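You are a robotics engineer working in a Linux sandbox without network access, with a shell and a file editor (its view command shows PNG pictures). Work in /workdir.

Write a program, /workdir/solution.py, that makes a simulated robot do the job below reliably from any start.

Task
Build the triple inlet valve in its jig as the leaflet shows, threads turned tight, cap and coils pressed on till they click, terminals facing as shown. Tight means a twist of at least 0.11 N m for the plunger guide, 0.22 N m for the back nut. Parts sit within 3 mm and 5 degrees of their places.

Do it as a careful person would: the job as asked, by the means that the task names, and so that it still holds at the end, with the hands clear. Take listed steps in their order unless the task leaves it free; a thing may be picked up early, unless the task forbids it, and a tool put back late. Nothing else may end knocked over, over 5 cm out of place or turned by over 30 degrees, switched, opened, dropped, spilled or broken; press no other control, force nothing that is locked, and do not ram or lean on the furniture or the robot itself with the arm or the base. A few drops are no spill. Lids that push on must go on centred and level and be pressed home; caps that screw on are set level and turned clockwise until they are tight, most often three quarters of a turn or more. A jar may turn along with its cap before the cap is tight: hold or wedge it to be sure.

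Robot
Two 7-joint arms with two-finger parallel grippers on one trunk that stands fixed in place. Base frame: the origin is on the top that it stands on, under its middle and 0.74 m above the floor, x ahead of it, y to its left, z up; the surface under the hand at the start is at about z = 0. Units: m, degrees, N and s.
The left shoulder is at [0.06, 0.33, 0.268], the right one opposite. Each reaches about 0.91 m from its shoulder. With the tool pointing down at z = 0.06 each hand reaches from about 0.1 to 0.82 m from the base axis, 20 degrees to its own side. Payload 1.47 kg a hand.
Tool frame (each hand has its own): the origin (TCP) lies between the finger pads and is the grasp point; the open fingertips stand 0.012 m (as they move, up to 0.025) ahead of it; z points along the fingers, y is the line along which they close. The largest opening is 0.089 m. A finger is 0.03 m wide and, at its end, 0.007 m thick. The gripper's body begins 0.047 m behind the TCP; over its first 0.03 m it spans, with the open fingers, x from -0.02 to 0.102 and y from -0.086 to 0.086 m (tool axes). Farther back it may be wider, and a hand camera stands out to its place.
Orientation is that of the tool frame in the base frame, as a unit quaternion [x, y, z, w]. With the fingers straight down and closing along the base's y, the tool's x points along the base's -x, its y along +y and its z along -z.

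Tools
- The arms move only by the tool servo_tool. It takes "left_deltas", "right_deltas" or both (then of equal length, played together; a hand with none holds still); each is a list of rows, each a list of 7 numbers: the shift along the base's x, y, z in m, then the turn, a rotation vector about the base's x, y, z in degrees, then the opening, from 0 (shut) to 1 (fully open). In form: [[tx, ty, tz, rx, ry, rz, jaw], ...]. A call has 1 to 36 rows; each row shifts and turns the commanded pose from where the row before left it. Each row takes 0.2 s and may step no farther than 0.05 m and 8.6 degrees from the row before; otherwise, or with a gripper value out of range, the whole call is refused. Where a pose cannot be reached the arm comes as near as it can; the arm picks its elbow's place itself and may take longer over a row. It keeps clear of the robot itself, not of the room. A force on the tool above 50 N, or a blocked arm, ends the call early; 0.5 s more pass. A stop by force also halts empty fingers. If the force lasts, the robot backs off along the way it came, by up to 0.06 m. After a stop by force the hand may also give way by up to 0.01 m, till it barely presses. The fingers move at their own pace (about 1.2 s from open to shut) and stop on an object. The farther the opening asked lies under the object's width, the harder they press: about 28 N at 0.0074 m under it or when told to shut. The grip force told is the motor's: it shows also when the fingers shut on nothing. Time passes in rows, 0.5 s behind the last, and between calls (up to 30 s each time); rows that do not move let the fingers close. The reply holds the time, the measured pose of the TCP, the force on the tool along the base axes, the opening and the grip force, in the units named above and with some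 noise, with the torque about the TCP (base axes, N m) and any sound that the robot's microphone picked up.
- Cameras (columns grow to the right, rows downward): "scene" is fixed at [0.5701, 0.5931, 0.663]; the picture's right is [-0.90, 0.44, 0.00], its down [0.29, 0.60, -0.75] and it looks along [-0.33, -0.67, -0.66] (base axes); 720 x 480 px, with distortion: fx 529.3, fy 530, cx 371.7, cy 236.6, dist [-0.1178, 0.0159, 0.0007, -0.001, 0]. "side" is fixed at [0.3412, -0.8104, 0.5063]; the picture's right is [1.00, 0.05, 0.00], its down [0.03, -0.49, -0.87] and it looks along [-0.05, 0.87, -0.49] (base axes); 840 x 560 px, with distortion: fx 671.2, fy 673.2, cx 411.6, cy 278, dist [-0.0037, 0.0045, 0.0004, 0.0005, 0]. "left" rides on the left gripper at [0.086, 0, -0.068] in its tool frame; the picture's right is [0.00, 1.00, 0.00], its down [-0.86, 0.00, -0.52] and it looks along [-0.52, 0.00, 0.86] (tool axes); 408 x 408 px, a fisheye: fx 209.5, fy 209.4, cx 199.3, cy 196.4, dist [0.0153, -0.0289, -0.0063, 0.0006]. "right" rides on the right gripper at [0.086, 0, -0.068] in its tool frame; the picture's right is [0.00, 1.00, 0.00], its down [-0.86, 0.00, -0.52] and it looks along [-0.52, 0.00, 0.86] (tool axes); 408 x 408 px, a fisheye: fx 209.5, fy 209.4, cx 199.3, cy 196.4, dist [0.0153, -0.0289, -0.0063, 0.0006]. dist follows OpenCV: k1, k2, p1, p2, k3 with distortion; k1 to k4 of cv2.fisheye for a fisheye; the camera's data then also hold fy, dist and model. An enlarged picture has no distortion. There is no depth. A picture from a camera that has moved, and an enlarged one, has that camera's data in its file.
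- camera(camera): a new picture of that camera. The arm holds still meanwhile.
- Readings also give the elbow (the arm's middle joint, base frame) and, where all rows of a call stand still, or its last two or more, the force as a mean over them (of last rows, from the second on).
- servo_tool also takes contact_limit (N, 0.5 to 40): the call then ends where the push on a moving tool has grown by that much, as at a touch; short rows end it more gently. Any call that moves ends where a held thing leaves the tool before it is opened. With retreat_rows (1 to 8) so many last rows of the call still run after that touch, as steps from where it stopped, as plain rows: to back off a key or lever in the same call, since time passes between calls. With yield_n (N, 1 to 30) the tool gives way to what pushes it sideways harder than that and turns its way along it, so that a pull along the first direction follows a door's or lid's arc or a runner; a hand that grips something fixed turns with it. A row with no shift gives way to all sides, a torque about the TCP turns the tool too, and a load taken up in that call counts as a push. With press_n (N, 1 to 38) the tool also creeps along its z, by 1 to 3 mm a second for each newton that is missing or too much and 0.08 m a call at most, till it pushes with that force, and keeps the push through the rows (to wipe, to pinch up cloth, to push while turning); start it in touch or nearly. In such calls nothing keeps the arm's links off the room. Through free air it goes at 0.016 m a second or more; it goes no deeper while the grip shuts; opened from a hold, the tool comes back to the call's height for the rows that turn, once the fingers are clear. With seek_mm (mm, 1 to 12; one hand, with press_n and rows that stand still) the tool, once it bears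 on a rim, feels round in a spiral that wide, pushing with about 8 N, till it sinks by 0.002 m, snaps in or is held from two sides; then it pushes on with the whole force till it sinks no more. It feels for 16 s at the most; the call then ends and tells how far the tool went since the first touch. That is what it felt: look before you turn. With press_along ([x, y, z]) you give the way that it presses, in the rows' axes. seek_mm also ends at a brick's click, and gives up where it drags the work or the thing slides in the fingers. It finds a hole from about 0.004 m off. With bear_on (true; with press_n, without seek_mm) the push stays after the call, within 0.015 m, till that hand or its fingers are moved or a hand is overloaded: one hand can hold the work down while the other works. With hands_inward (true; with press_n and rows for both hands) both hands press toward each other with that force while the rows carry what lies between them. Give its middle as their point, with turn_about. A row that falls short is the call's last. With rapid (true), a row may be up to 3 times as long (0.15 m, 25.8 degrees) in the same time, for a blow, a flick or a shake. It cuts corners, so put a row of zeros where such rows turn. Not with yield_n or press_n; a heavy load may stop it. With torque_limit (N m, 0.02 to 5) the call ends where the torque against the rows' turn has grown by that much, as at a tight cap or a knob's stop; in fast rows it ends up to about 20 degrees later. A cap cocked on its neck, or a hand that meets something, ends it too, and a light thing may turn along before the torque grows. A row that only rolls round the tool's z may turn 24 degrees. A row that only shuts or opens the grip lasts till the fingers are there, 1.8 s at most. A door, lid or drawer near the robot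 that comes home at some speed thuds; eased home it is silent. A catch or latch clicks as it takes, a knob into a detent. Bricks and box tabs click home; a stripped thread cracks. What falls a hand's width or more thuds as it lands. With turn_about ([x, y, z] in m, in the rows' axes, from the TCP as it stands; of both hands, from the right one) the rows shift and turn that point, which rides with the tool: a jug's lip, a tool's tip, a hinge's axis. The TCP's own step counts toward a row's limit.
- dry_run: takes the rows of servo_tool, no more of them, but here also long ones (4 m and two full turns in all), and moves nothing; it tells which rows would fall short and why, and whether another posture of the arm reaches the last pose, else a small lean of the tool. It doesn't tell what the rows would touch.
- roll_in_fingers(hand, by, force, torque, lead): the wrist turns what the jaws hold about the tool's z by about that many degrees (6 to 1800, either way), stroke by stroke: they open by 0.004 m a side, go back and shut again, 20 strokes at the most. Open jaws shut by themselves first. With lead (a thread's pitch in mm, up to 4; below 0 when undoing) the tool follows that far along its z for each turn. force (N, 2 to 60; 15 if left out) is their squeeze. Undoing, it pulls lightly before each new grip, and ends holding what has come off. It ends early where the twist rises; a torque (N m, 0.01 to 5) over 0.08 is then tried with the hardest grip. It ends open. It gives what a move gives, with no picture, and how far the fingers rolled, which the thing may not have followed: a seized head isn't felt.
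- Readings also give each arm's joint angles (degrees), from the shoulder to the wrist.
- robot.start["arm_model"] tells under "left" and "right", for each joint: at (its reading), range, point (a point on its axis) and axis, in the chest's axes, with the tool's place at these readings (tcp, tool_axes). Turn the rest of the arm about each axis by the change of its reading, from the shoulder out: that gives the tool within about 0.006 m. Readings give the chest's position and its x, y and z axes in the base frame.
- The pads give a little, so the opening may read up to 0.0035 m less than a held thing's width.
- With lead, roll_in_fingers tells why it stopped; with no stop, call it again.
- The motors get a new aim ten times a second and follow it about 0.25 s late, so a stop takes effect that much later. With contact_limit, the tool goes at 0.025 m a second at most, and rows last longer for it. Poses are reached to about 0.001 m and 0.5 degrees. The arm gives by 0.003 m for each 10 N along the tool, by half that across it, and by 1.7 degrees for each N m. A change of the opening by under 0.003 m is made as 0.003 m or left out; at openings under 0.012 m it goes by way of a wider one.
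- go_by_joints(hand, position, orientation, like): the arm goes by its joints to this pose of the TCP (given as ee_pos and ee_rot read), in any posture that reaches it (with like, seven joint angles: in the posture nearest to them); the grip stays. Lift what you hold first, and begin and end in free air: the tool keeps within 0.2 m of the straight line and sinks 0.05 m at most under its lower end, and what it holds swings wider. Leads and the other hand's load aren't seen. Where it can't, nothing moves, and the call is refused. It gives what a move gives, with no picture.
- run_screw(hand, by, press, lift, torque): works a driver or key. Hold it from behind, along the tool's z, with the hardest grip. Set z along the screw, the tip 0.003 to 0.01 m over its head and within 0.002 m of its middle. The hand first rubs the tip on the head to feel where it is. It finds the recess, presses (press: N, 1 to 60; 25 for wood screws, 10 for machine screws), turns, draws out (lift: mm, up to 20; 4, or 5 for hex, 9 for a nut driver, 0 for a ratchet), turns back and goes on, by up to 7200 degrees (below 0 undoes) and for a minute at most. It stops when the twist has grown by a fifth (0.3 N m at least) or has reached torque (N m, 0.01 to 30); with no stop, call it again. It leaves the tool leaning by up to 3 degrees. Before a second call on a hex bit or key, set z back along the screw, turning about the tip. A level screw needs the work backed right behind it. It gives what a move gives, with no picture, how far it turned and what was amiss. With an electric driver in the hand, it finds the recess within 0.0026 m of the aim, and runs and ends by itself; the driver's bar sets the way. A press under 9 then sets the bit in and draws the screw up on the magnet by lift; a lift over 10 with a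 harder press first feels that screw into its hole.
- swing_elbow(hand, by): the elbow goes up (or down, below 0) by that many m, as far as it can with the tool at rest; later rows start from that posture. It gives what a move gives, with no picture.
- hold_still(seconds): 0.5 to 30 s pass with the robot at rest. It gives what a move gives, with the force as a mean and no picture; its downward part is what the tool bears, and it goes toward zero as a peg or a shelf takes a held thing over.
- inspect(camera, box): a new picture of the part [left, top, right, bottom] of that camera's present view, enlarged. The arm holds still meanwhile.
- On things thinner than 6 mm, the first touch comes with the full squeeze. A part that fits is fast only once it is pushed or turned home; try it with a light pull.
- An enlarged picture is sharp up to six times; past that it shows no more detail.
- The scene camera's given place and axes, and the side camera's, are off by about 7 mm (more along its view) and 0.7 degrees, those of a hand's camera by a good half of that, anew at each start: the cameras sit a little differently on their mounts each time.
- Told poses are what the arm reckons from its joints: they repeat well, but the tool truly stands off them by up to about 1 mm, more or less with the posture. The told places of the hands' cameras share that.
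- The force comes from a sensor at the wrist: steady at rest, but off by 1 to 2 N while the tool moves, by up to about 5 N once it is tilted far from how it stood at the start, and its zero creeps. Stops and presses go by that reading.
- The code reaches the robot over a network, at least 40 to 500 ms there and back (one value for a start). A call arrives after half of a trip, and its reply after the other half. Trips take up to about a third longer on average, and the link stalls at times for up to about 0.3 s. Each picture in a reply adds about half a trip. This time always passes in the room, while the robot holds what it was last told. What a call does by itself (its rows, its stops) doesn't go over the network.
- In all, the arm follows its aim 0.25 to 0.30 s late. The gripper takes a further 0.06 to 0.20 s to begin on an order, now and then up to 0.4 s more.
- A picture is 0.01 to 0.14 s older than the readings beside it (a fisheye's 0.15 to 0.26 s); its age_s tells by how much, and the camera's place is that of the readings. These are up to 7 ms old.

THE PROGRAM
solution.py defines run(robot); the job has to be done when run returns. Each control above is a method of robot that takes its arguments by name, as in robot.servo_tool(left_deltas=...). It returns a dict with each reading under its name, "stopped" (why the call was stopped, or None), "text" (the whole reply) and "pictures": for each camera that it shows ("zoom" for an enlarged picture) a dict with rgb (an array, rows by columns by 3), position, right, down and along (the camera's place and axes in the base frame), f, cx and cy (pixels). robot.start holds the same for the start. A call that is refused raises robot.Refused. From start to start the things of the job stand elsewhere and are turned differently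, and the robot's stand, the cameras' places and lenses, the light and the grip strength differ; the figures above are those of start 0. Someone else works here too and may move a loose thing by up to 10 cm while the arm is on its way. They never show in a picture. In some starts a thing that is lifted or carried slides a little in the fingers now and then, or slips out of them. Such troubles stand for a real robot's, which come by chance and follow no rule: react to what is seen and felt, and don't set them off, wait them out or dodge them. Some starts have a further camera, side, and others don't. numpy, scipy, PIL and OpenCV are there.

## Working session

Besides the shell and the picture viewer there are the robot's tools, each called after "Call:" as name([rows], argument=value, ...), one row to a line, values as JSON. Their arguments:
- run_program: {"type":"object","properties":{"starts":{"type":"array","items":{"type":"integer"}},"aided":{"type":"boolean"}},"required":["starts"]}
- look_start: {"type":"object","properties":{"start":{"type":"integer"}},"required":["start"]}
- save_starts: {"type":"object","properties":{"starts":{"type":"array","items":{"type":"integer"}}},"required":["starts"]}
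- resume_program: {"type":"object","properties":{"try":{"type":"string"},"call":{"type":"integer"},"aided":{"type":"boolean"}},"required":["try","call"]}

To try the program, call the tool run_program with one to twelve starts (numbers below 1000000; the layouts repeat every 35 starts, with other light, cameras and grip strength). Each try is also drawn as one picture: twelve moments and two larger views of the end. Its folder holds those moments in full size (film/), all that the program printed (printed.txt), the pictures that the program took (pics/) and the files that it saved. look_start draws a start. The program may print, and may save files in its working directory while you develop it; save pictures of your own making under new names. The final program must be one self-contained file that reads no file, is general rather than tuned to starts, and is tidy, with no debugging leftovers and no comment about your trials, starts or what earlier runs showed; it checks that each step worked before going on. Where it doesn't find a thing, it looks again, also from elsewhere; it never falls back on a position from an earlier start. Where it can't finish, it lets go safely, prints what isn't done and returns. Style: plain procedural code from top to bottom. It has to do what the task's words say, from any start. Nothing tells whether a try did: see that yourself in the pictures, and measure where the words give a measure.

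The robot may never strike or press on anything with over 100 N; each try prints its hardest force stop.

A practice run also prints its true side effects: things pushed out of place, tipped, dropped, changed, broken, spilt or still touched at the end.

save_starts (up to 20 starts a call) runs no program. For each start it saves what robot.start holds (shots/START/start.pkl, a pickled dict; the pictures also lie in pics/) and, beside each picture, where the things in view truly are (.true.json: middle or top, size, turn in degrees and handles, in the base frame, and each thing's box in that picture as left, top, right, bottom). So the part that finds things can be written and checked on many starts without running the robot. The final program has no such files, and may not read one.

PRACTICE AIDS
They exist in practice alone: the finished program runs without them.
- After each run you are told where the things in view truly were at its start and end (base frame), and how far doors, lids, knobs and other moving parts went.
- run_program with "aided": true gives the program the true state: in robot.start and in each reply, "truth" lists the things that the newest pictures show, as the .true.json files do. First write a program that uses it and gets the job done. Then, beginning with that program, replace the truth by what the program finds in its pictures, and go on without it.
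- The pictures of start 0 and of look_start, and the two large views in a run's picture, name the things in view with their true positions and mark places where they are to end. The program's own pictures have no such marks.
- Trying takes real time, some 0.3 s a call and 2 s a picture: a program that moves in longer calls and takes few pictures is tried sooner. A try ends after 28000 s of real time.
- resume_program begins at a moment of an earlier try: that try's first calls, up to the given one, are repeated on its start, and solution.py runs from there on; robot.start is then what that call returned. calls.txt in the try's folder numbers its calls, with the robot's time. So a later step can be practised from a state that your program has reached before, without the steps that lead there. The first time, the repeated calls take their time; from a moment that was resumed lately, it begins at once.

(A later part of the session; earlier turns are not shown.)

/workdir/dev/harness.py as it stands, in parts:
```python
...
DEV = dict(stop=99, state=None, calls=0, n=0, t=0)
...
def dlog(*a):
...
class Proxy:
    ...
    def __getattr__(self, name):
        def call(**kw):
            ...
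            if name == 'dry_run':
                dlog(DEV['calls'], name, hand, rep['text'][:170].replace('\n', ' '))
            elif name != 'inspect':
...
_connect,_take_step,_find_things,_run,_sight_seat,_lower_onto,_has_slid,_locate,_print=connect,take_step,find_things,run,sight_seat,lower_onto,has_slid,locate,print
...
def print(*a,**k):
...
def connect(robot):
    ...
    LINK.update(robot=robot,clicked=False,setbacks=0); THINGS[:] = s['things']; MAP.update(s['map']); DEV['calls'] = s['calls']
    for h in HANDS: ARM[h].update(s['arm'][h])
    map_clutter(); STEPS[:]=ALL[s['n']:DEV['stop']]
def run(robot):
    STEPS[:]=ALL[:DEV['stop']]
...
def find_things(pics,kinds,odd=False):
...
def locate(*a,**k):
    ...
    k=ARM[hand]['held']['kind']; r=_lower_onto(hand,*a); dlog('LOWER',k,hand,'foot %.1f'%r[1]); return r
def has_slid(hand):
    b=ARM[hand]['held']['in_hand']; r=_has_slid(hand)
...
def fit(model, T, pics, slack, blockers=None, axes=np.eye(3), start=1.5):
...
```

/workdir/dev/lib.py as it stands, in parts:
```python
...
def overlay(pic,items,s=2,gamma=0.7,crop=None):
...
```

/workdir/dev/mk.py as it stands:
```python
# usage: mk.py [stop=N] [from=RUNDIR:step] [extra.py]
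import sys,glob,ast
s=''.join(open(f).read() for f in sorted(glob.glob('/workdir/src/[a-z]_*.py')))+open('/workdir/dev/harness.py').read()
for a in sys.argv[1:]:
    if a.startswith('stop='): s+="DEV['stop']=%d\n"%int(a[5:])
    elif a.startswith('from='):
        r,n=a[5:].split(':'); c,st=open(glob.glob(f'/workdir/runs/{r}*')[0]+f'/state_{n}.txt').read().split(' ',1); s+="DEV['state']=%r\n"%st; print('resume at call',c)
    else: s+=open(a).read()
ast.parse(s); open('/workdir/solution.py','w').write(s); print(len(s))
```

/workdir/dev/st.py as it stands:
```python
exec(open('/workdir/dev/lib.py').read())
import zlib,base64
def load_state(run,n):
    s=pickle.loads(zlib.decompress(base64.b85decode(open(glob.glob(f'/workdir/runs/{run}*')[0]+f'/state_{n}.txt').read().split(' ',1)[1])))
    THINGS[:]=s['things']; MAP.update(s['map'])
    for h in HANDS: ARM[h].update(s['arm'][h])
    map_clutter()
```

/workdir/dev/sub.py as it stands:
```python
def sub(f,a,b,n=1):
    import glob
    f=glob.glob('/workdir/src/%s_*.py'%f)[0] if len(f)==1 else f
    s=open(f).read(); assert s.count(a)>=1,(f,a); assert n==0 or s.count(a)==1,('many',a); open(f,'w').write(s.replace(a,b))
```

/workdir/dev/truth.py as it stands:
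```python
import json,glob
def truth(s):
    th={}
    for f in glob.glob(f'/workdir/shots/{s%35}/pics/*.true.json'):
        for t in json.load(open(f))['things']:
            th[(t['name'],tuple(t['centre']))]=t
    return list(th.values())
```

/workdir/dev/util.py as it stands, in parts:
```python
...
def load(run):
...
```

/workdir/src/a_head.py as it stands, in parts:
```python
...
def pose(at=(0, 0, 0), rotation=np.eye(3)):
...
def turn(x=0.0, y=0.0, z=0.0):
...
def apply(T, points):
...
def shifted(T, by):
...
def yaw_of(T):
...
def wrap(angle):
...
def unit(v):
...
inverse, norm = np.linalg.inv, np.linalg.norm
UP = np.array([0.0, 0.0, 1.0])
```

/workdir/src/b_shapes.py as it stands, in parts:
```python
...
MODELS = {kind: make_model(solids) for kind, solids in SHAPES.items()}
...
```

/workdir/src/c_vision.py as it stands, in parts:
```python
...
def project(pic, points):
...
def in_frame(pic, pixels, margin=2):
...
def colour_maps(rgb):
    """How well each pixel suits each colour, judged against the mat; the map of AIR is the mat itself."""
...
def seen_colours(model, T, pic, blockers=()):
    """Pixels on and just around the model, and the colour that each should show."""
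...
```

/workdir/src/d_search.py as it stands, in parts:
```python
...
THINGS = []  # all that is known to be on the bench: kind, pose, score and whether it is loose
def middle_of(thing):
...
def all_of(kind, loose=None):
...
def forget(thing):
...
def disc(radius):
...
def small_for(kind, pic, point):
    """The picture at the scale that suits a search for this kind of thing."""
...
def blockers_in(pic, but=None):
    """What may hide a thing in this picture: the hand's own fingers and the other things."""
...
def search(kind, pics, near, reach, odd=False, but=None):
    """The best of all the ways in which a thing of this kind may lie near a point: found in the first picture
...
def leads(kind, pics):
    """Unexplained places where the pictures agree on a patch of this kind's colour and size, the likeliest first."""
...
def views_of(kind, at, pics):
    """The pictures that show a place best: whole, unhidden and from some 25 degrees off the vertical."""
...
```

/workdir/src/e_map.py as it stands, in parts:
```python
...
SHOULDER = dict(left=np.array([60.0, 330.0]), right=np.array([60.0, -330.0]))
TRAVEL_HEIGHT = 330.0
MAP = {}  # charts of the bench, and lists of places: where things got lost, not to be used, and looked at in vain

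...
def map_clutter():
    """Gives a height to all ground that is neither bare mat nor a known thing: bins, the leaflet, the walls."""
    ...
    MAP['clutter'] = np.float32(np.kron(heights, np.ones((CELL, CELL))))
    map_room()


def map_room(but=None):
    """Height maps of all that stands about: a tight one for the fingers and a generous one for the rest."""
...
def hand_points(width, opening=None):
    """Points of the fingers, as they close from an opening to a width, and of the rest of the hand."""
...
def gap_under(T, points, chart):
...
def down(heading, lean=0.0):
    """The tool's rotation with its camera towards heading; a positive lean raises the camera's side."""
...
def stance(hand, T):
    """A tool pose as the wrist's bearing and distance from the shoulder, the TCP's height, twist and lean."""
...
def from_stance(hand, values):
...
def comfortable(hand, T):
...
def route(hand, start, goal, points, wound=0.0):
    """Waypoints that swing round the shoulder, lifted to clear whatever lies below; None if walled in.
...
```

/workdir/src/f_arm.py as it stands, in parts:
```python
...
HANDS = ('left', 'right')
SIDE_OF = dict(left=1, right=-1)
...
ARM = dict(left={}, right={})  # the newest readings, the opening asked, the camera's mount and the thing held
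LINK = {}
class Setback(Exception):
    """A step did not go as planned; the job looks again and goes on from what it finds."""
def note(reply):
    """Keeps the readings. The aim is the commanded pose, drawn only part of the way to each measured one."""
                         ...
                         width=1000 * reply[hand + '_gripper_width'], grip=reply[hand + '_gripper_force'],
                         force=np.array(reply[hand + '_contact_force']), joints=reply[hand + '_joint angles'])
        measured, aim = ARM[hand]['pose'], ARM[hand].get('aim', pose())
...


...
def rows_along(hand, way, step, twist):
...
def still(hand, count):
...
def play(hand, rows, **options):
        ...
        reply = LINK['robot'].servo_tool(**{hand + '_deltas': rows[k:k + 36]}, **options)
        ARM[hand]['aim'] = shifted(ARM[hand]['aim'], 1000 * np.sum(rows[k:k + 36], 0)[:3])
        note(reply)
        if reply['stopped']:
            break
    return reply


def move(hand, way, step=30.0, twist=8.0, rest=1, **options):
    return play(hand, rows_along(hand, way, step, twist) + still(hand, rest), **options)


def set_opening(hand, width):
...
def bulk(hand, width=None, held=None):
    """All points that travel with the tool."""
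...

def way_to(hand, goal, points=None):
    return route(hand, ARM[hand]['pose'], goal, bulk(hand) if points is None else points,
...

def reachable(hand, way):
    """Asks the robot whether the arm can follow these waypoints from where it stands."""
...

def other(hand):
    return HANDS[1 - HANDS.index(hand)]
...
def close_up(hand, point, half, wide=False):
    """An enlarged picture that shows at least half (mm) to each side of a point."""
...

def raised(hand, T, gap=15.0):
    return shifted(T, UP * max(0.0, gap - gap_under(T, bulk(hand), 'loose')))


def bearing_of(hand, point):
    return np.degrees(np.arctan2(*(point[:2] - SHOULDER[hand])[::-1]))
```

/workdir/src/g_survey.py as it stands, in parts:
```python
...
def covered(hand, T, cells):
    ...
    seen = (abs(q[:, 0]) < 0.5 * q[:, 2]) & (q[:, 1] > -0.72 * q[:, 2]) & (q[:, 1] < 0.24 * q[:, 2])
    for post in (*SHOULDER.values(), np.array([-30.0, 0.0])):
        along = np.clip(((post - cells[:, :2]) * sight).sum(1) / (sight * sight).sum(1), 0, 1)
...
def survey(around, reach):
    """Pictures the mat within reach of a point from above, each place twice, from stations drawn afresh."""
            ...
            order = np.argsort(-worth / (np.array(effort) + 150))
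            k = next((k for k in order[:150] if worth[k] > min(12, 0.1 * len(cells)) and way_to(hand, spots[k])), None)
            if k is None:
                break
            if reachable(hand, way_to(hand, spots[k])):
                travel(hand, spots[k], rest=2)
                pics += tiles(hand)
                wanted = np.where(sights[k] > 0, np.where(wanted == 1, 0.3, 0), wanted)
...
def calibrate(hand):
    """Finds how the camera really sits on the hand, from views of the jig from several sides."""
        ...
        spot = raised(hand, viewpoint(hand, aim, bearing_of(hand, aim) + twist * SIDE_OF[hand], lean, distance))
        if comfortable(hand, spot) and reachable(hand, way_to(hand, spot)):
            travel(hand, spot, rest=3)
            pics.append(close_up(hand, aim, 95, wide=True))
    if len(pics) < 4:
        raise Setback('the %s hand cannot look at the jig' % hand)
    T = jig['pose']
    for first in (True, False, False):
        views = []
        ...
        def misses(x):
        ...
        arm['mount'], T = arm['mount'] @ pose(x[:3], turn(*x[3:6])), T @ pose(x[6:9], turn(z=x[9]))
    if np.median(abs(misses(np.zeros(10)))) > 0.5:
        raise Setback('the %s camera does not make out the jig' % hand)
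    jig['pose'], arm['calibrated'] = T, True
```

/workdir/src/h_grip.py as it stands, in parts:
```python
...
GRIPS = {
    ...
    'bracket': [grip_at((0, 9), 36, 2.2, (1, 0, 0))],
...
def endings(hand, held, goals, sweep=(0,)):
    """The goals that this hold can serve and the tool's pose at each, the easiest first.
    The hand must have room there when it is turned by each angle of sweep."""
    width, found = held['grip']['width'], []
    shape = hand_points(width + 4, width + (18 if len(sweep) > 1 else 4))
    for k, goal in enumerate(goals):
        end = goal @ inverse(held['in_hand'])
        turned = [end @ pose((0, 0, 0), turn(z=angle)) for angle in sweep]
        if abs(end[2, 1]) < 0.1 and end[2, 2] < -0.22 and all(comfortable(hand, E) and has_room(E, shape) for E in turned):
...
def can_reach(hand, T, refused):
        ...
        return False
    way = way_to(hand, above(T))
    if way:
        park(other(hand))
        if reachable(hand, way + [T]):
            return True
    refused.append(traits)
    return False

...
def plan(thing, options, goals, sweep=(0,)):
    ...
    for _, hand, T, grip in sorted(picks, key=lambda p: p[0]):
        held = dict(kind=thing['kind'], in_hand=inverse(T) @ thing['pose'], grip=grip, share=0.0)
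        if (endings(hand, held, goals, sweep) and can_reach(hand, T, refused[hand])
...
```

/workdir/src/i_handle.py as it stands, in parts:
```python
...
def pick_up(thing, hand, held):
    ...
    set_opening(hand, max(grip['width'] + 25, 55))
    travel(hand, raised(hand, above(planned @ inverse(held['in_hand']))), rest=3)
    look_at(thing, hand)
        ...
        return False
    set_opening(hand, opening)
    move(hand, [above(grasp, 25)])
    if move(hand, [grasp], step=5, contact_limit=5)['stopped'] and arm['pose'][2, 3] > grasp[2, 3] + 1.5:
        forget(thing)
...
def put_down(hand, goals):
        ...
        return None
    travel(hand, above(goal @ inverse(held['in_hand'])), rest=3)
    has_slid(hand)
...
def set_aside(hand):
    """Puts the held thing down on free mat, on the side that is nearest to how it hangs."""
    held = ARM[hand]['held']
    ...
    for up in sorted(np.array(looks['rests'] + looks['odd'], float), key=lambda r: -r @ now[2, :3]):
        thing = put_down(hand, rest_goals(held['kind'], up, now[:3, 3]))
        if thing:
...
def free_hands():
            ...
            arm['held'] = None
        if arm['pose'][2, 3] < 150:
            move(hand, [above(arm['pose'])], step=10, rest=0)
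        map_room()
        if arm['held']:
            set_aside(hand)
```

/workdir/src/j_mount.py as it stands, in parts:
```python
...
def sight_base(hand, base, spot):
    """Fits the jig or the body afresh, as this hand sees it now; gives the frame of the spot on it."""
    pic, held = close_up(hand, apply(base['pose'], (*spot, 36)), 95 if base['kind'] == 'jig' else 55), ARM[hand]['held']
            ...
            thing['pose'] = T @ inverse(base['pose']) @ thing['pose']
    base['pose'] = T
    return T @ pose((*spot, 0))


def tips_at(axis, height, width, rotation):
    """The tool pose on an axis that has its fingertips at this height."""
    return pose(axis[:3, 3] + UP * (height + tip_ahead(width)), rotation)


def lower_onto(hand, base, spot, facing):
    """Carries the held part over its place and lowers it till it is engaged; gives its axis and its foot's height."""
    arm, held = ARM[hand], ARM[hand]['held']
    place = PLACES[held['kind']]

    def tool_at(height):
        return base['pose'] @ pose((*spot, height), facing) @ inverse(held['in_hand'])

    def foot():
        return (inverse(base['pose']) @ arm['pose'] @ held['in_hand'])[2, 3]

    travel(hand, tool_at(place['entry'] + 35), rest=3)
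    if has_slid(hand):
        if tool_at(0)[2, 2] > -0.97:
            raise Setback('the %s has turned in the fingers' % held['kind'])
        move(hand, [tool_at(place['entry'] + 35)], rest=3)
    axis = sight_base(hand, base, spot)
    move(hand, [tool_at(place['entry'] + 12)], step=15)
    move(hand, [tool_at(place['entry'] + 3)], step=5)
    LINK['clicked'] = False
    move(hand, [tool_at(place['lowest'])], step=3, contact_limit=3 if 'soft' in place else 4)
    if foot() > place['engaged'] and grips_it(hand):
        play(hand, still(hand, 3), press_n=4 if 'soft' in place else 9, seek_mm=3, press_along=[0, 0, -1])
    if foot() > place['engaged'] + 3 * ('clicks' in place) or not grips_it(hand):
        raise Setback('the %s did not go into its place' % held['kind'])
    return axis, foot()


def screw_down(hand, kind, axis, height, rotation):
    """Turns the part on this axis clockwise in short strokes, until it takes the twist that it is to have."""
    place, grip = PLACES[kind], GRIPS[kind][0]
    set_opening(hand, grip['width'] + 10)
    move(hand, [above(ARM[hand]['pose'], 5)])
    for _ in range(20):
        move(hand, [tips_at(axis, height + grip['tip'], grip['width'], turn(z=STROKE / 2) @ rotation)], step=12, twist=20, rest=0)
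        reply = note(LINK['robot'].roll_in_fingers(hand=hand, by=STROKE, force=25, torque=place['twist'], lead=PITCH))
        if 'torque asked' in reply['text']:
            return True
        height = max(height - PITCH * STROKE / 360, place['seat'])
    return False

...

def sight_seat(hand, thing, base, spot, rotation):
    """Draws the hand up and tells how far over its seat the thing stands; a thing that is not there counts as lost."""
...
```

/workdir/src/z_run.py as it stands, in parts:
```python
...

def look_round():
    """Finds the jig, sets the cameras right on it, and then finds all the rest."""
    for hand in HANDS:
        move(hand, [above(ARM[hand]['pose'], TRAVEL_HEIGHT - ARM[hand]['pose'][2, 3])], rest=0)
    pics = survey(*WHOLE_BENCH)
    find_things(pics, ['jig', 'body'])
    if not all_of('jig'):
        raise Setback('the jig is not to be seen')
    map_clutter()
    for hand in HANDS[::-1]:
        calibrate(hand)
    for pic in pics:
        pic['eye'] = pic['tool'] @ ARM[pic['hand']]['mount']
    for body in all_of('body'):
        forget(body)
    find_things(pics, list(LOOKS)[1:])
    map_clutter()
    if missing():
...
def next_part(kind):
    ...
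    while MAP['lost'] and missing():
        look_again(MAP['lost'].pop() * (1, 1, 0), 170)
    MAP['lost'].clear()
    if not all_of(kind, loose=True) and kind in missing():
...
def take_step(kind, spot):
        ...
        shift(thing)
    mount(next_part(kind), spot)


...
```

```bash
cd /workdir; cp -r src /tmp/src_026; cat > /tmp/ed1.py <<'EOF'
import sys; sys.path.insert(0,'/workdir/dev')
from sub import sub
sub('f',"""force=np.array(reply[hand + '_contact_force']), joints=reply[hand + '_joint angles'])""",
"""elbow=1000 * np.array(reply[hand + '_elbow']), joints=reply[hand + '_joint angles'])""")
sub('f',"""        ARM[hand]['aim'] = shifted(ARM[hand]['aim'], 1000 * np.sum(rows[k:k + 36], 0)[:3])
        note(reply)
        if reply['stopped']:
""","""        aim = ARM[hand]['aim'] = shifted(ARM[hand]['aim'], 1000 * np.sum(rows[k:k + 36], 0)[:3])
        note(reply)
        if 'out of reach' in reply['text'] and norm((aim - ARM[hand]['pose'])[:3, 3]) > 2.5:
            reply = dict(reply, stopped='it fell short')
        if reply['stopped']:
""")
sub('f',"def move(hand, way, step=30.0, twist=8.0, rest=1, **options):\n    return play(hand, rows_along(hand, way, step, twist)","def move(hand, way, step=30.0, rest=1, **options):\n    return play(hand, rows_along(hand, way, step, 8)")
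s=open('/workdir/src/f_arm.py').read()
a=s.index("def way_to("); b=s.index("def other(")
s=s[:a]+'''def raised(hand, T, gap=15.0):
    return shifted(T, UP * max(0.0, gap - gap_under(T, bulk(hand), 'loose')))


def way_round(hand, *stops):
    """A way through these poses that the room allows, or None."""
    way, points, wound = [ARM[hand]['pose']], bulk(hand), SIDE_OF[hand] * ARM[hand]['joints'][6]
    for stop in stops:
        leg = route(hand, way[-1], stop, points, wound * (len(way) == 1))
        if leg is None:
            return None
        way += leg
    return way


def sidesteps(hand, T):
    """The stops that a way may make next to one of its ends: none, one farther from the robot, one drawn in."""
    out = min((T[:3, 3] * (1, 1, 0) - (*post, 0) for post in POSTS), key=norm)
    bearing, _, _, twist, _ = stance(hand, T)
    return [[], [raised(hand, shifted(T, 90 * unit(out)))], [from_stance(hand, (bearing, 215, TRAVEL_HEIGHT, twist / 2, 0))]]


def objection(hand, way):
    """Asks the robot whether the arm can follow these waypoints from where it stands; gives '' if it can."""
    bends = [0.0] + [norm(a[:3, 3] - 2 * b[:3, 3] + c[:3, 3]) + 9 * (k % 3 == 0)
                     for k, (a, b, c) in enumerate(zip(way, way[1:], way[2:]))] + [1e9]
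    rows = rows_along(hand, [way[k] for k in sorted(np.argsort(bends[-len(way):])[-30:])], 1000, 120)
    try:
        text = LINK['robot'].dry_run(**{hand + '_deltas': rows[:36]})['text'] if rows else ''
    except LINK['robot'].Refused as refusal:
        return str(refusal)
    return text if 'fall short' in text else ''


def way_to(hand, goal, then=()):
    """The simplest way that the room allows and the arm can follow, going on to the poses of then; or None."""
    leaving, coming = sidesteps(hand, ARM[hand]['pose']), sidesteps(hand, goal)
    for i, j in ((0, 0), (1, 0), (0, 1), (1, 1), (2, 2), (1, 2), (2, 1)):
        way = way_round(hand, *leaving[i], *coming[j], goal)
        why_not = objection(hand, way + list(then)) if way else 'no room'
        if not why_not:
            return way
        if 'no clear posture' in why_not:
            break
    return None


def follow(hand, way, rest):
    """Goes along a way. The elbow wanders to the side meanwhile, where it would meet the robot, so it is raised again."""
    arm, stopped = ARM[hand], move(hand, way, rest=rest)['stopped']
    if stopped or norm((arm['pose'] - way[-1])[:3, 3]) > 6:
        raise Setback('the %s hand did not arrive: %s' % (hand, stopped or 'it fell short'))
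    if abs(turn(z=stance(hand, arm['pose'])[0])[:2, 1] @ (arm['elbow'][:2] - SHOULDER[hand])) > 80:
        note(LINK['robot'].swing_elbow(hand=hand, by=0.3))
        move(hand, way[-1:], rest=2)


def travel(hand, goal, rest=3):
    way = way_to(hand, goal)
    if way is None:
        raise Setback('there is no free way for the %s hand' % hand)
    follow(hand, way, rest)


def park(hand):
    """Takes a hand out of the other one's way, to the outermost place that the bench has room for."""
    for bearing in SIDE_OF[hand] * np.array([45, 70, 95, 20, 0, -20]):
        spot = from_stance(hand, (bearing, 280, TRAVEL_HEIGHT, -np.clip(bearing, -45, 45), 0))
        if norm(ARM[hand]['pose'] - spot) < 8:
            return
        way = way_to(hand, spot)
        if way:
            return follow(hand, way, 0)


'''+s[b:]
old='''def raised(hand, T, gap=15.0):
    return shifted(T, UP * max(0.0, gap - gap_under(T, bulk(hand), 'loose')))


def bearing_of'''
assert old in s
s=s.replace(old,'def bearing_of')
open('/workdir/src/f_arm.py','w').write(s)
sub('e',"TRAVEL_HEIGHT = 330.0\n","POSTS = (*SHOULDER.values(), np.array([-30.0, 0.0]))\nTRAVEL_HEIGHT = 330.0\n")
sub('g',"for post in (*SHOULDER.values(), np.array([-30.0, 0.0])):","for post in POSTS:")
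sub('g',"""and way_to(hand, spots[k])), None)
            if k is None:
                break
            if reachable(hand, way_to(hand, spots[k])):
                travel(hand, spots[k], rest=2)
""","""and way_round(hand, spots[k])), None)
            if k is None:
                break
            way = way_to(hand, spots[k])
            if way:
                follow(hand, way, 2)
""")
sub('g',"""        if comfortable(hand, spot) and reachable(hand, way_to(hand, spot)):
            travel(hand, spot, rest=3)
""","""        way = comfortable(hand, spot) and way_to(hand, spot)
        if way:
            follow(hand, way, 3)
""")
sub('g',"""        raise Setback('the %s camera does not make out the jig' % hand)""","""        forget(jig)
        raise Setback('the %s camera does not make out the jig' % hand)""")
sub('g',"""    if np.median(abs(misses(np.zeros(10)))) > 0.5:
        forget(jig)
""","""    if np.median(abs(misses(np.zeros(10)))) > 0.5:
        arm['mount'] = told
        forget(jig)
""")
sub('g',"    T = jig['pose']\n    for first","    T, told = jig['pose'], arm['mount']\n    for first")
sub('h',"""    way = way_to(hand, above(T))
    if way:
        park(other(hand))
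        if reachable(hand, way + [T]):
            return True
    refused.append(traits)
""","""    park(other(hand))
    if way_to(hand, raised(hand, above(T)), [above(T), T]):
        return True
    refused.append(traits)
""")
sub('h',"""    The hand must have room there when it is turned by each angle of sweep.\"\"\"
    width, found = held['grip']['width'], []
    shape = hand_points(width + 4, width + (18 if len(sweep) > 1 else 4))
""","""    The hand must have room there when it is turned by each angle of sweep, and a little to spare while it is empty.\"\"\"
    width, spare, found = held['grip']['width'] + 2, 2 * (held is not ARM[hand]['held']), []
    shape = hand_points(width + spare, width + spare + 14 * (len(sweep) > 1))
""")
sub('h',"turned = [end @ pose((0, 0, 0), turn(z=angle)) for angle in sweep]","turned = [above(end, 2 - spare) @ pose((0, 0, 0), turn(z=angle)) for angle in sweep]")
sub('h',"in_hand=inverse(T) @ thing['pose'], grip=grip, share=0.0)","in_hand=inverse(T) @ thing['pose'], grip=grip, share=0.0, home=thing['pose'])")
sub('i',"travel(hand, raised(hand, above(planned @ inverse(held['in_hand']))), rest=3)","travel(hand, raised(hand, above(planned @ inverse(held['in_hand']))))")
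sub('i',"""    set_opening(hand, opening)
    move(hand, [above(grasp, 25)])
""","""    if objection(hand, [above(grasp, 25), grasp]):
        raise Setback('the arm cannot come down to the %s' % thing['kind'])
    set_opening(hand, opening)
    move(hand, [above(grasp, 25)])
""")
sub('i',"    travel(hand, above(goal @ inverse(held['in_hand'])), rest=3)","    travel(hand, above(goal @ inverse(held['in_hand'])))")
sub('i','''    """Puts the held thing down on free mat, on the side that is nearest to how it hangs."""''','''    """Puts the held thing down on free mat, on the side that is nearest to how it hangs, or else where it lay."""''')
sub('i',"put_down(hand, rest_goals(held['kind'], up, now[:3, 3]))","put_down(hand, rest_goals(held['kind'], up, now[:3, 3])) or put_down(hand, [held['home']])")
sub('i',"""        if arm['pose'][2, 3] < 150:
            move(hand, [above(arm['pose'])], step=10, rest=0)
        map_room()
""","""        map_room()
        if gap_under(arm['pose'], bulk(hand), 'tight') < 25:
            move(hand, [above(arm['pose'])], step=10, rest=0)
""")
s=open('/workdir/src/j_mount.py').read()
a=s.index("def lower_onto(")
s=s[:a]+'''def lower_onto(hand, base, spot, facing):
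    """Carries the held part over its place and lowers it till it is engaged."""
    arm, held = ARM[hand], ARM[hand]['held']
    place = PLACES[held['kind']]

    def tool_at(height):
        return base['pose'] @ pose((*spot, height), facing) @ inverse(held['in_hand'])

    def foot():
        return (inverse(base['pose']) @ arm['pose'] @ held['in_hand'])[2, 3]

    travel(hand, tool_at(place['entry'] + 35))
    if has_slid(hand):
        if tool_at(0)[2, 2] > -0.97:
            raise Setback('the %s has turned in the fingers' % held['kind'])
        move(hand, [tool_at(place['entry'] + 35)], rest=3)
    sight_base(hand, base, spot)
    LINK['clicked'] = False
    for height, step in ((place['entry'] + 12, 15), (place['entry'] + 3, 5)):
        if move(hand, [tool_at(height)], step=step)['stopped'] or not grips_it(hand):
            raise Setback('the %s did not get down to its place' % held['kind'])
    move(hand, [tool_at(place['lowest'])], step=3, contact_limit=3 if 'soft' in place else 4)
    if foot() > place['engaged'] and grips_it(hand):
        play(hand, still(hand, 3), press_n=4 if 'soft' in place else 9, seek_mm=3, press_along=[0, 0, -1])
    if foot() > place['engaged'] + 3 * ('clicks' in place) or not grips_it(hand):
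        raise Setback('the %s did not go into its place' % held['kind'])


def press_till_click(hand):
    for force in (14, 24, 31, 37):
        if not LINK['clicked']:
            play(hand, still(hand, 8), press_n=force, press_along=[0, 0, -1])
    return LINK['clicked']


def insert(thing, spot):
    """Puts a loose part into its place and lets go; one that slips out right over its place may have got there too."""
    kind = thing['kind']
    place, base = PLACES[kind], base_of(kind)
    goals = [base['pose'] @ pose((*spot, max(place['seat'], place['lowest'])), turn(z=yaw)) for yaw in place['yaws']]
    hand, goal = fetch(thing, goals, range(-STROKE // 2, STROKE // 2 + 1, 30) if 'twist' in place else (0,))
    arm, facing, fast = ARM[hand], (inverse(base['pose']) @ goal)[:3, :3], 'twist' not in place and kind != 'diaphragm'
    try:
        lower_onto(hand, base, spot, facing)
    except Setback:
        if grips_it(hand) or norm((arm['pose'] @ arm['held']['in_hand'] - goal)[:2, 3]) > 10:
            raise
    if 'clicks' in place:
        fast = grips_it(hand) and press_till_click(hand)
    thing = let_go(hand, base['pose'] @ pose((*spot, place['seat']), facing))
    thing.update(loose=False, hand=hand, rotation=down(yaw_of(arm['pose'])), fast=fast, done=False)
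    return thing


def sight_seat(thing, base, spot):
    """Where a part really stands in its place; if it is not to be seen there from three sides, it counts as lost."""
    kind, hand, place, grip = thing['kind'], thing['hand'], PLACES[thing['kind']], GRIPS[thing['kind']][0]
    gripped = thing['pose'] @ pose((grip['line'][0, 0], 0, max(place['lowest'] - place['seat'], 0)))
    for twist in (0, 60, -60):
        way = way_to(hand, raised(hand, tips_at(gripped, grip['tip'] + HOVER, 0, turn(z=twist) @ thing['rotation'])))
        if way:
            follow(hand, way, 0)
            set_opening(hand, 70)
            sight_base(hand, base, spot)
            pic = close_up(hand, middle_of(thing), MODELS[kind]['radius'] + 15)
            score, T = max((locate(kind, pic, [above(thing['pose'], rise)], 0, thing, (0.4, 0.4, 3, 0, 0, 4))
                            for rise in (0, 3, 6, 10)), key=lambda s: s[0])
            if score > 0.45:
                return T
    forget(thing)
    MAP['lost'].append(middle_of(thing))
    raise Setback('the %s is not in its place' % kind)


def screw_down(thing, rise):
    """Turns a part clockwise in short strokes, until it takes the twist that it is to have."""
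    hand, grip = thing['hand'], GRIPS[thing['kind']][0]
    wound_back = turn(z=STROKE / 2) @ thing['rotation']
    set_opening(hand, grip['width'] + 10)
    move(hand, [tips_at(thing['pose'], rise + grip['tip'] + 35, grip['width'], wound_back)], rest=0)
    for stroke in range(20):
        height = max(rise - stroke * PITCH * STROKE / 360, 0) + grip['tip']
        if move(hand, [tips_at(thing['pose'], height, grip['width'], wound_back)], step=7, rest=0)['stopped']:
            raise Setback('the fingers cannot get round the %s' % thing['kind'])
        reply = LINK['robot'].roll_in_fingers(hand=hand, by=STROKE, force=25, torque=PLACES[thing['kind']]['twist'], lead=PITCH)
        if 'torque asked' in note(reply)['text']:
            return True
    return False


def press_on_top(thing, rise):
    """Pushes a part down with the fingertips; on a coil they stand astride the guide."""
    kind, hand = thing['kind'], thing['hand']
    top, width = rise + MODELS[kind]['rough'][:, 2].max(), 17 if kind == 'coil' else 0
    set_opening(hand, width)
    move(hand, [tips_at(thing['pose'], top + 20, width, thing['rotation'])])
    move(hand, [tips_at(thing['pose'], top + 7, width, thing['rotation'])], step=7)
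    move(hand, [tips_at(thing['pose'], top - 4, width, thing['rotation'])], step=2, contact_limit=3)
    if 'clicks' in PLACES[kind]:
        press_till_click(hand)
    return True


def make_fast(thing, spot):
    """Screws or presses a part that stands in its place, as it needs, until a look shows it home."""
    kind, hand = thing['kind'], thing['hand']
    place, base = PLACES[kind], base_of(kind)
    park(other(hand))
    for _ in range(4):
        seen = sight_seat(thing, base, spot)
        rise = seen[2, 3] - thing['pose'][2, 3]
        if rise < 2.2 and thing['fast']:
            thing['done'] = True
            return
        if 'twist' not in place and 'clicks' not in place and kind != 'diaphragm':
            break
        thing['fast'] = (screw_down if 'twist' in place else press_on_top)(thing, max(rise, 0))
        move(hand, [above(ARM[hand]['pose'])], step=15, rest=0)
    if 'twist' not in place and 'clicks' not in place:
        thing.update(pose=seen, loose=True)
    raise Setback('the %s does not go home' % kind)
'''
s=s.replace('''as this hand sees it now; gives the frame of the spot on it."""''','''as this hand sees it now."""''').replace("    base['pose'] = T\n    return T @ pose((*spot, 0))\n","    base['pose'] = T\n")
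s=s.replace('''def tips_at(axis, height, width, rotation):
    """The tool pose on an axis that has its fingertips at this height."""
    return pose(axis[:3, 3] +''','''def tips_at(seat, height, width, rotation):
    """The tool pose that has its fingertips this high over a seat."""
    return pose(seat[:3, 3] +''')
open('/workdir/src/j_mount.py','w').write(s)
s=open('/workdir/src/z_run.py').read()
a=s.index("def look_round("); b=s.index("    for body in all_of('body')")
s=s[:a]+'''def look_round():
    """Finds the jig, sets the cameras right on it, and then finds all the rest."""
    if not all_of('jig'):
        for hand in HANDS:
            move(hand, [above(ARM[hand]['pose'], TRAVEL_HEIGHT - ARM[hand]['pose'][2, 3])], rest=0)
        MAP['pictures'] = survey(*WHOLE_BENCH)
        find_things(MAP['pictures'], ['jig', 'body'])
    if not all_of('jig'):
        raise Setback('the jig is not to be seen')
    map_clutter()
    for hand in HANDS[::-1]:
        if not ARM[hand]['calibrated']:
            calibrate(hand)
    pics = MAP.pop('pictures')
    for pic in pics:
        pic['eye'] = pic['tool'] @ ARM[pic['hand']]['mount']
'''+s[b:]
s=s.replace("        look_again(MAP['lost'].pop() * (1, 1, 0), 170)\n","        look_again(MAP['lost'][-1] * (1, 1, 0), 170)\n        MAP['lost'].pop()\n")
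s=s.replace("    mount(next_part(kind), spot)\n","""    begun = [thing for thing in all_of(kind, loose=False) if not thing['done']]
    make_fast(begun[0] if begun else insert(next_part(kind), spot), spot)
""")
open('/workdir/src/z_run.py','w').write(s)
s=open('/workdir/dev/harness.py').read()
a=s.index("def sight_seat("); b=s.index("def has_slid")
s=s[:a]+'''def sight_seat(thing,*a):
    DEV['scores']=[]
    try: r=_sight_seat(thing,*a)
    except Setback: dlog('SEAT',thing['kind'],'x rise none score %.2f'%max(DEV['scores']+[0])); raise
    dlog('SEAT',thing['kind'],thing['hand'],'rise %.1f%s%s score %.2f'%(r[2,3]-thing['pose'][2,3],'/%.0fdeg'%wrap(yaw_of(r)-yaw_of(thing['pose'])) if thing['kind'] in('coil','bracket') else '','!'*(len(DEV['scores'])//4-1),max(DEV['scores']))); return r
def lower_onto(hand,base,*a):
    h=ARM[hand]['held']; _lower_onto(hand,base,*a); dlog('LOWER',h['kind'][:4].ljust(4,'s'),hand,'foot %.1f'%(inverse(base['pose'])@ARM[hand]['pose']@h['in_hand'])[2,3])
'''+s[b:]
s=s.replace("    for h in HANDS: ARM[h].update(s['arm'][h])\n","    for h in HANDS: ARM[h].update(s['arm'][h])\n    for t in THINGS: t.setdefault('done',True)\n")
s=s.replace("rep['text'][:170]","rep['text'].replace(' hand would fall short','')[:250]")
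open('/workdir/dev/harness.py','w').write(s)
EOF
python3 /tmp/ed1.py; grep -n "reachable\|twist=\|'force'\]" src/*.py; python3 dev/mk.py
```

```text
src/j_mount.py:12:    'nut': dict(seat=46.2, entry=61.7, engaged=55, lowest=48, yaws=ANY_YAW, twist=0.3),
src/j_mount.py:18:    'guide': dict(seat=34, entry=72.6, engaged=41, lowest=34, yaws=ANY_YAW, twist=0.16),
85261
```

```bash
cd /workdir; cat > dev/absent.py <<'EOF'
exec(open('/workdir/dev/st.py').read())
import re
for run in sys.argv[1:]:
    log=open(f'runs/{run}/log.txt').read().split('\n'); step=0; last=None; out=[]
    for l in log:
        m=re.match(r'=== step (\d+)',l)
        if m: step=int(m[1])
        m=re.match(r'   fit (\d+)',l)
        if m: last=int(m[1])
        if l.startswith('SEAT') and step+1<18:
            kind,spot=STEPS[step]
            nxt=[(k,s) for k,s in STEPS[step+1:] if s==spot]
            if kind=='body' or not nxt: continue
            try: load_state(run,step+1)
            except Exception: continue
            k2=nxt[0][0]; pic=pickle.load(open(f'runs/{run}/cu_{last:04d}.pkl','rb'))
            base=base_of(k2); T=base['pose']@pose((*spot,PLACES[k2]['seat']))
            t=dict(kind=k2,pose=T,score=1,loose=False); THINGS.append(t)
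            sc=[locate(k2,pic,[above(T,r)],0,t,(0.4,0.4,3,0,0,4)) for r in (0,3,6,10)]
            s,P=max(sc,key=lambda s:s[0]); out.append('%s %.2f(%.0f)'%(k2[:4],s,P[2,3]-T[2,3]))
    print(run,' '.join(out))
EOF
python3 dev/absent.py 026_start9 026_start11 026_start12 026_start33
```

```text
026_start9 nut 0.27(4) limi 0.33(9) filt 0.33(10) cap 0.00(0) plun 0.47(4) plun 0.33(-1) plun 0.44(5) guid 0.50(-0) guid 0.48(2) guid 0.47(1) coil 0.28(3) coil 0.27(1) coil 0.00(0)
026_start11 nut 0.41(-1) limi 0.29(4) filt 0.35(9) cap 0.00(0) plun 0.41(-0) plun 0.35(-2) plun 0.46(3) guid 0.51(-0) guid 0.55(1) guid 0.59(-1)
026_start12 nut 0.35(-2) limi 0.34(5) filt 0.35(1) cap 0.00(0) plun 0.42(4) plun 0.39(4)
026_start33 nut 0.26(5) limi 0.31(5) filt 0.30(9) cap 0.00(0) plun 0.36(0)
```

```bash
cd /workdir; cat > /tmp/ed2.py <<'EOF'
import sys; sys.path.insert(0,'/workdir/dev')
from sub import sub
sub('j',"""    arm, facing, fast = ARM[hand], (inverse(base['pose']) @ goal)[:3, :3], 'twist' not in place and kind != 'diaphragm'
""","""    arm, facing = ARM[hand], (inverse(base['pose']) @ goal)[:3, :3]
""")
sub('j',"""    if 'clicks' in place:
        fast = grips_it(hand) and press_till_click(hand)
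""","""    guided = grips_it(hand)
    fast = guided and press_till_click(hand) if 'clicks' in place else 'twist' not in place and kind != 'diaphragm'
""")
sub('j',"fast=fast, done=False)","guided=guided, fast=fast, done=False)")
sub('j',"            if score > 0.45:\n","            if score > (0.42 if thing['guided'] else 0.63 if kind == 'guide' else 0.52):\n")
sub('d',"""        pic['colours'] = np.uint8(255 * colour_maps(pic['rgb']))
    pixels, covers = project(pic, explained), np.full_like(pic['colours'][colour], 255)
    covers[tuple(pixels[in_frame(pic, pixels)].astype(int).T[::-1])] = 0
    covers = cv2.erode(covers, disc(5))
    lens = np.array([[pic['f'], 0, pic['centre'][0]], [0, pic['f'], pic['centre'][1]], [0, 0, 1]])
""","""        pic['colours'] = np.uint8(255 * colour_maps(pic['rgb'])[:, ::2, ::2])
    pixels, covers = project(pic, explained), np.full_like(pic['colours'][colour], 255)
    covers[tuple(np.round(pixels[in_frame(pic, pixels)] / 2).astype(int).T[::-1])] = 0
    covers = cv2.erode(covers, disc(2))
    lens = np.array([[pic['f'], 0, pic['centre'][0]], [0, pic['f'], pic['centre'][1]], [0, 0, 2]])
""")
EOF
python3 /tmp/ed2.py; cat dev/test_find.py; ls runs/*/survey.pkl | tr '\n' ' '; df -h /workdir | tail -1; free -m
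```

```text
exec(open('/workdir/dev/lib.py').read())
from truth import truth
NAMES={'triple valve body':'body','valve diaphragm':'diaphragm','valve plunger':'plunger','valve bracket':'bracket','flow limiter':'limiter','basket filter':'filter','plunger guide':'guide','valve coil':'coil','back nut':'nut'}
def report(s):
    tr=[(NAMES.get(t['name'],t['name']),np.array(t['centre'])*1000) for t in truth(s)]; used=set(); out=[]
    for t in THINGS:
        if t['kind'] in ('mast','column'): continue
        m=middle_of(t); d=[(norm(m[:2]-c[:2]),k) for k,(n,c) in enumerate(tr) if n==t['kind']]
        if d and min(d)[0]<15: used.add(min(d)[1]); out.append('%s %.2f/%.0f%s'%(t['kind'][:4],t['score'],min(d)[0],'' if t['pose'][2,2]>.9 else '(up%.1f)'%t['pose'][2,2]))
        else: out.append('?%s %.2f@%d,%d%s'%(t['kind'][:4],t['score'],m[0],m[1],'' if t['pose'][2,2]>.9 else '(up%.1f)'%t['pose'][2,2]))
    print(s,' '.join(out)); print('   MISSED',[(n,c.round().tolist()) for k,(n,c) in enumerate(tr) if k not in used])
if __name__=='__main__':
  for run in sys.argv[1:]:
    s=int(run.split('start')[1]); D=pickle.load(open(f'/workdir/runs/{run}/survey.pkl','rb')); THINGS[:]=D['things']; pics=D['pics']
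    ts=[]; forget(all_of('jig')[0]); MAP.clear(); MAP.update(robot=np.zeros((1,3)),empty=[]); note_ground(pics)
    for k in LOOKS:
        t0=time.time(); find_things(pics,[k]); ts.append('%s %.0f'%(k[:4],time.time()-t0))
    print(len(pics),ts); report(s)
    map_clutter(); cv2.imwrite(f'/workdir/runs/{run}/map.png',cv2.applyColorMap(np.uint8(np.minimum(MAP['tight'],300)**.6*8.3)[::-1,::-1],cv2.COLORMAP_TURBO))
    pickle.dump(THINGS,open(f'/workdir/runs/{run}/things.pkl','wb'))
import resource; print('mem',resource.getrusage(0).ru_maxrss//1000)
runs/013_start0/survey.pkl runs/013_start12/survey.pkl runs/013_start27/survey.pkl runs/013_start33/survey.pkl runs/013_start9/survey.pkl runs/014_start0/survey.pkl runs/021_start0/survey.pkl runs/022_start0/survey.pkl runs/026_start11/survey.pkl runs/026_start12/survey.pkl runs/026_start17/survey.pkl runs/026_start33/survey.pkl runs/026_start9/survey.pkl /dev/vda        252G  3.8G   78G   5% /
               total        used        free      shared  buff/cache   available
Mem:            3984         337        3548          13         328        3647
Swap:              0           0           0
```

```bash
cd /workdir; sed -i "s/ts=\[\]; forget(all_of('jig')\[0\]);/ts=[]; del THINGS[3:];/" dev/test_find.py; (timeout 500 python3 dev/test_find.py 026_start11 026_start17 026_start9 > /tmp/a.txt 2>&1 &  timeout 500 python3 dev/test_find.py 026_start12 026_start33 > /tmp/b.txt 2>&1; wait); cat /tmp/a.txt /tmp/b.txt | cut -c1-520; python3 dev/mk.py; (nohup sh -c 'while true; do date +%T; free -m | sed -n 2p; top -b -n1 | sed -n 8,12p; sleep 240; done' > /tmp/top.txt 2>&1 &)
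```

```text
90 ['jig 2', 'body 2', 'stan 1', 'brac 3', 'coil 3', 'cap 1', 'limi 2', 'nut 1', 'guid 6', 'filt 2', 'diap 3', 'plun 23']
11 ?jig 0.82@327,0 body 0.68/1 ?stan 0.79@229,220 brac 0.86/0 coil 0.70/1 coil 0.68/0 coil 0.74/0 ?cap 0.81@511,-348 limi 0.75/1 ?nut 0.83@273,-307 guid 0.68/1(up0.0) guid 0.68/1(up0.0) guid 0.66/1(up0.0) filt 0.81/1 diap 0.79/1 diap 0.78/0 diap 0.77/1 plun 0.63/1 plun 0.63/0 plun 0.62/4
   MISSED []
100 ['jig 1', 'body 2', 'stan 1', 'brac 4', 'coil 7', 'cap 3', 'limi 2', 'nut 4', 'guid 6', 'filt 2', 'diap 3', 'plun 28']
17 ?jig 0.77@302,-19 body 0.69/1 ?stan 0.80@388,205 brac 0.81/1 coil 0.68/0 coil 0.69/0 coil 0.70/1 ?cap 0.81@-72,-31 limi 0.73/1 ?nut 0.83@43,-184 guid 0.68/0(up0.0) guid 0.67/0(up0.0) guid 0.70/1(up0.0) filt 0.74/1 diap 0.75/0 diap 0.76/1 diap 0.80/1 plun 0.65/1 plun 0.70/2 plun 0.62/1
   MISSED []
100 ['jig 1', 'body 6', 'stan 2', 'brac 3', 'coil 3', 'cap 4', 'limi 2', 'nut 3', 'guid 5', 'filt 6', 'diap 3', 'plun 9']
9 ?jig 0.81@375,99 body 0.69/0 ?stan 0.81@279,320 brac 0.83/1 coil 0.70/1 coil 0.68/1 coil 0.69/1 ?cap 0.83@436,-146 limi 0.73/0 ?nut 0.82@105,-135 guid 0.71/1(up0.0) guid 0.71/1(up0.0) guid 0.70/1(up0.0) filt 0.81/1 diap 0.78/1 diap 0.77/0 diap 0.77/1 plun 0.67/1 plun 0.67/0 plun 0.74/1
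   MISSED []
mem 501
95 ['jig 1', 'body 13', 'stan 1', 'brac 3', 'coil 5', 'cap 2', 'limi 2', 'nut 1', 'guid 28', 'filt 4', 'diap 6', 'plun 29']
12 ?jig 0.77@377,-150 body 0.62/1 ?stan 0.73@279,70 brac 0.83/1 coil 0.67/1 coil 0.66/0 coil 0.69/1 ?cap 0.81@477,-499 limi 0.71/1 nut 0.80/1 guid 0.64/1(up0.0) guid 0.68/1(up0.0) guid 0.70/1(up0.0) filt 0.73/1 diap 0.77/1 diap 0.79/0 diap 0.75/0 ?plun 0.64@134,156 plun 0.61/1 ?plun 0.59@476,-319(up0.0)
   MISSED [('plunger', [299.0, -106.0, 4.0])]
85 ['jig 2', 'body 2', 'stan 1', 'brac 2', 'coil 4', 'cap 3', 'limi 2', 'nut 3', 'guid 6', 'filt 3', 'diap 2', 'plun 31']
33 ?jig 0.78@327,300 body 0.67/1 ?stan 0.85@229,520 brac 0.79/0 coil 0.69/1 coil 0.71/1 coil 0.69/1 ?cap 0.81@199,175 limi 0.72/1 ?nut 0.80@133,-4 guid 0.67/1(up0.0) guid 0.68/1(up0.0) guid 0.71/1(up0.0) filt 0.76/1 diap 0.77/1 diap 0.77/0 diap 0.78/1 plun 0.69/1 plun 0.60/2 plun 0.67/0
   MISSED []
mem 499
85372
```

```bash
cd /workdir; grep ^survey runs/026_start12/log.txt | grep -o "('plunger[^)]*)"; python3 - <<'EOF'
import sys; sys.path.insert(0,'dev')
from truth import truth
print([(t['centre'],t.get('turn')) for t in truth(12) if 'valve plunger' in t['name']])
EOF
cat > /tmp/v.py <<'EOF'
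exec(open('/workdir/dev/lib.py').read())
run=sys.argv[1]; D=pickle.load(open(f'/workdir/runs/{run}/survey.pkl','rb')); pics=D['pics']; THINGS[:]=D['things']; ims=[]
for a in sys.argv[2:]:
    at=np.array(list(map(float,a.split(',')))+[4.]); vs=[p for p in pics if not p['wide'] and in_frame(p,project(p,at),20)][:4]
    row=[cv2.resize(cv2.getRectSubPix(p['rgb'],(160,160),tuple(map(float,project(p,at)))),(280,280)) for p in vs]
    ims.append(np.hstack(row+[np.zeros((280,280,3),np.uint8)]*(4-len(row))))
cv2.imwrite('/workdir/dev/a.png',(255*(np.vstack(ims)/255.)**.7).astype(np.uint8)[...,::-1])
EOF
cp /tmp/v.py dev/spot.py; python3 dev/spot.py 026_start12 299,-106 134,156 476,-319
```

```text
('plunger', 0.64, [135.0, 157.0])
('plunger', 0.61, [188.0, -104.0])
('plunger', 0.59, [476.0, -320.0])
[([0.187, -0.105, 0.015], None), ([0.299, -0.106, 0.004], None)]
```

View /workdir/dev/a.png

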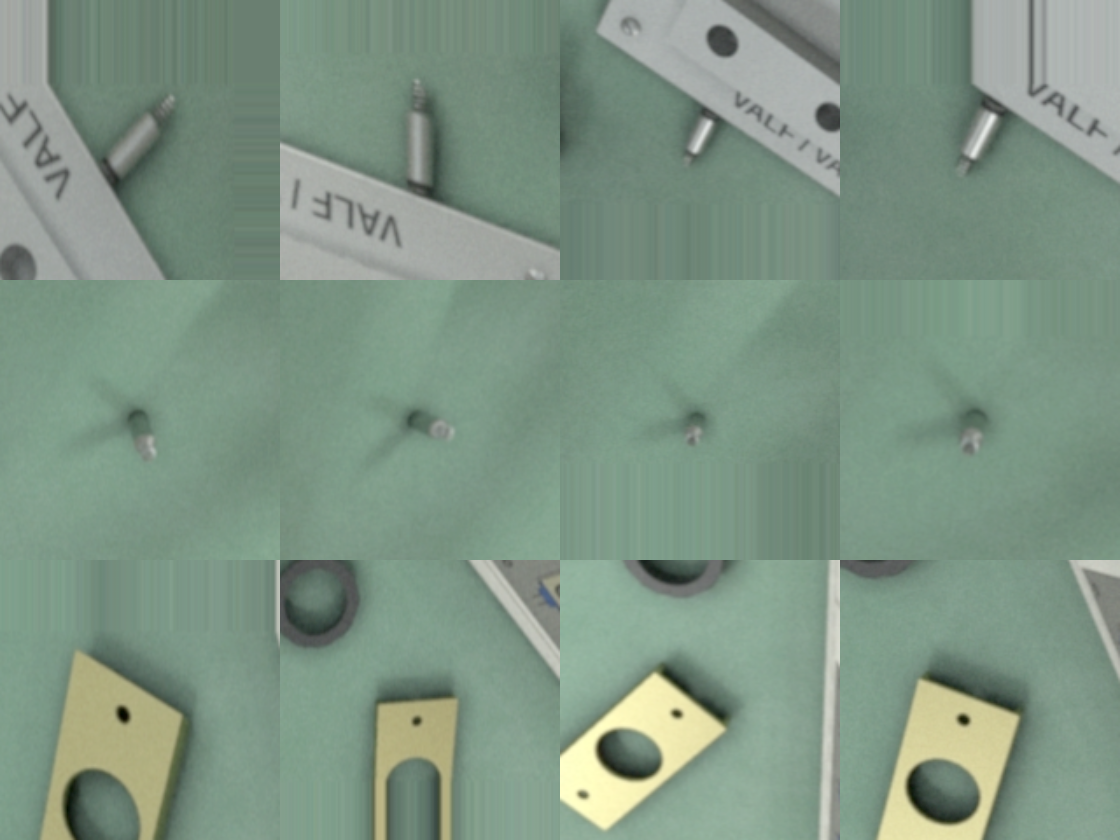

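```bash
cd /workdir; cat > /tmp/d.py <<'EOF'
exec(open('/workdir/dev/lib.py').read())
run='026_start12'; D=pickle.load(open(f'/workdir/runs/{run}/survey.pkl','rb')); pics=[p for p in D['pics'] if not p['wide']]; THINGS[:]=[t for t in D['things'] if t['kind']!='plunger']
MAP.update(D['map']); MAP['empty']=[]
L=leads('plunger',pics); print(len(L)); print(L[:30,:2].astype(int).tolist())
ims=[]
for at in ((299,-106,6.),(476,-319,6.)):
    at=np.array(at); vs=views_of('plunger',at,pics); s,T=search('plunger',vs,at,12); print(s,apply(T,MODELS['plunger']['middle']).round(1),T[2,2],len(vs))
    for p in vs:
        small=small_for('plunger',p,at); s,T2=locate('plunger',p,[T],4); 
        m=MODELS['plunger']; sh=fit(m,T2,[p],(.1,.1,0,0,0,.1),[blockers_in(p)])[1]
        px,c=seen_colours(m,T2,small,blockers_in(p)); u,v=np.round(px.T).astype(int)+1; val=small['maps'][8+c,np.clip(v,0,small['maps'].shape[1]-1),np.clip(u,0,small['maps'].shape[2]-1)]/255
        print('  %.2f share %.2f'%(s,sh),{int(k):round(val[c==k].mean(),2) for k in set(c)})
        ims.append(cv2.resize(overlay(p,[('plunger',T2,blockers_in(p))],3,crop=1.6),(300,300)))
cv2.imwrite('/workdir/dev/a.png',np.hstack(ims)[...,::-1])
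EOF
python3 /tmp/d.py
```

```text
431
[[136, 156], [188, -104], [270, -348], [212, -526], [482, -248], [308, -102], [472, -308], [438, -348], [486, -322], [380, 36], [266, -32], [566, -18], [254, -274], [272, -46], [374, 118], [84, -200], [-6, 306], [232, -290], [54, 4], [742, -374], [126, -312], [708, -166], [106, 280], [436, -244], [44, 32], [-2, -294], [704, -114], [124, 358], [216, 214], [210, -250]]
0.5664027158638053 [ 299.6 -104.8    4. ] 2.2204460492503126e-16 3
  0.60 share 0.50 {0: np.float64(0.51), 8: np.float64(0.91), 1: np.float64(0.91)}
  0.56 share 0.46 {0: np.float64(0.69), 8: np.float64(0.87), 1: np.float64(0.87)}
  0.59 share 0.43 {0: np.float64(0.71), 8: np.float64(0.91), 1: np.float64(0.96)}
0.5626779134523483 [ 481.1 -315.     4. ] 2.2204460492503118e-16 3
  0.57 share 0.34 {0: np.float64(0.86), 8: np.float64(1.0), 1: np.float64(0.54)}
  0.57 share 0.41 {0: np.float64(0.92), 8: np.float64(1.0), 1: np.float64(0.26)}
  0.57 share 0.44 {0: np.float64(0.81), 8: np.float64(0.98), 1: np.float64(0.45)}
```

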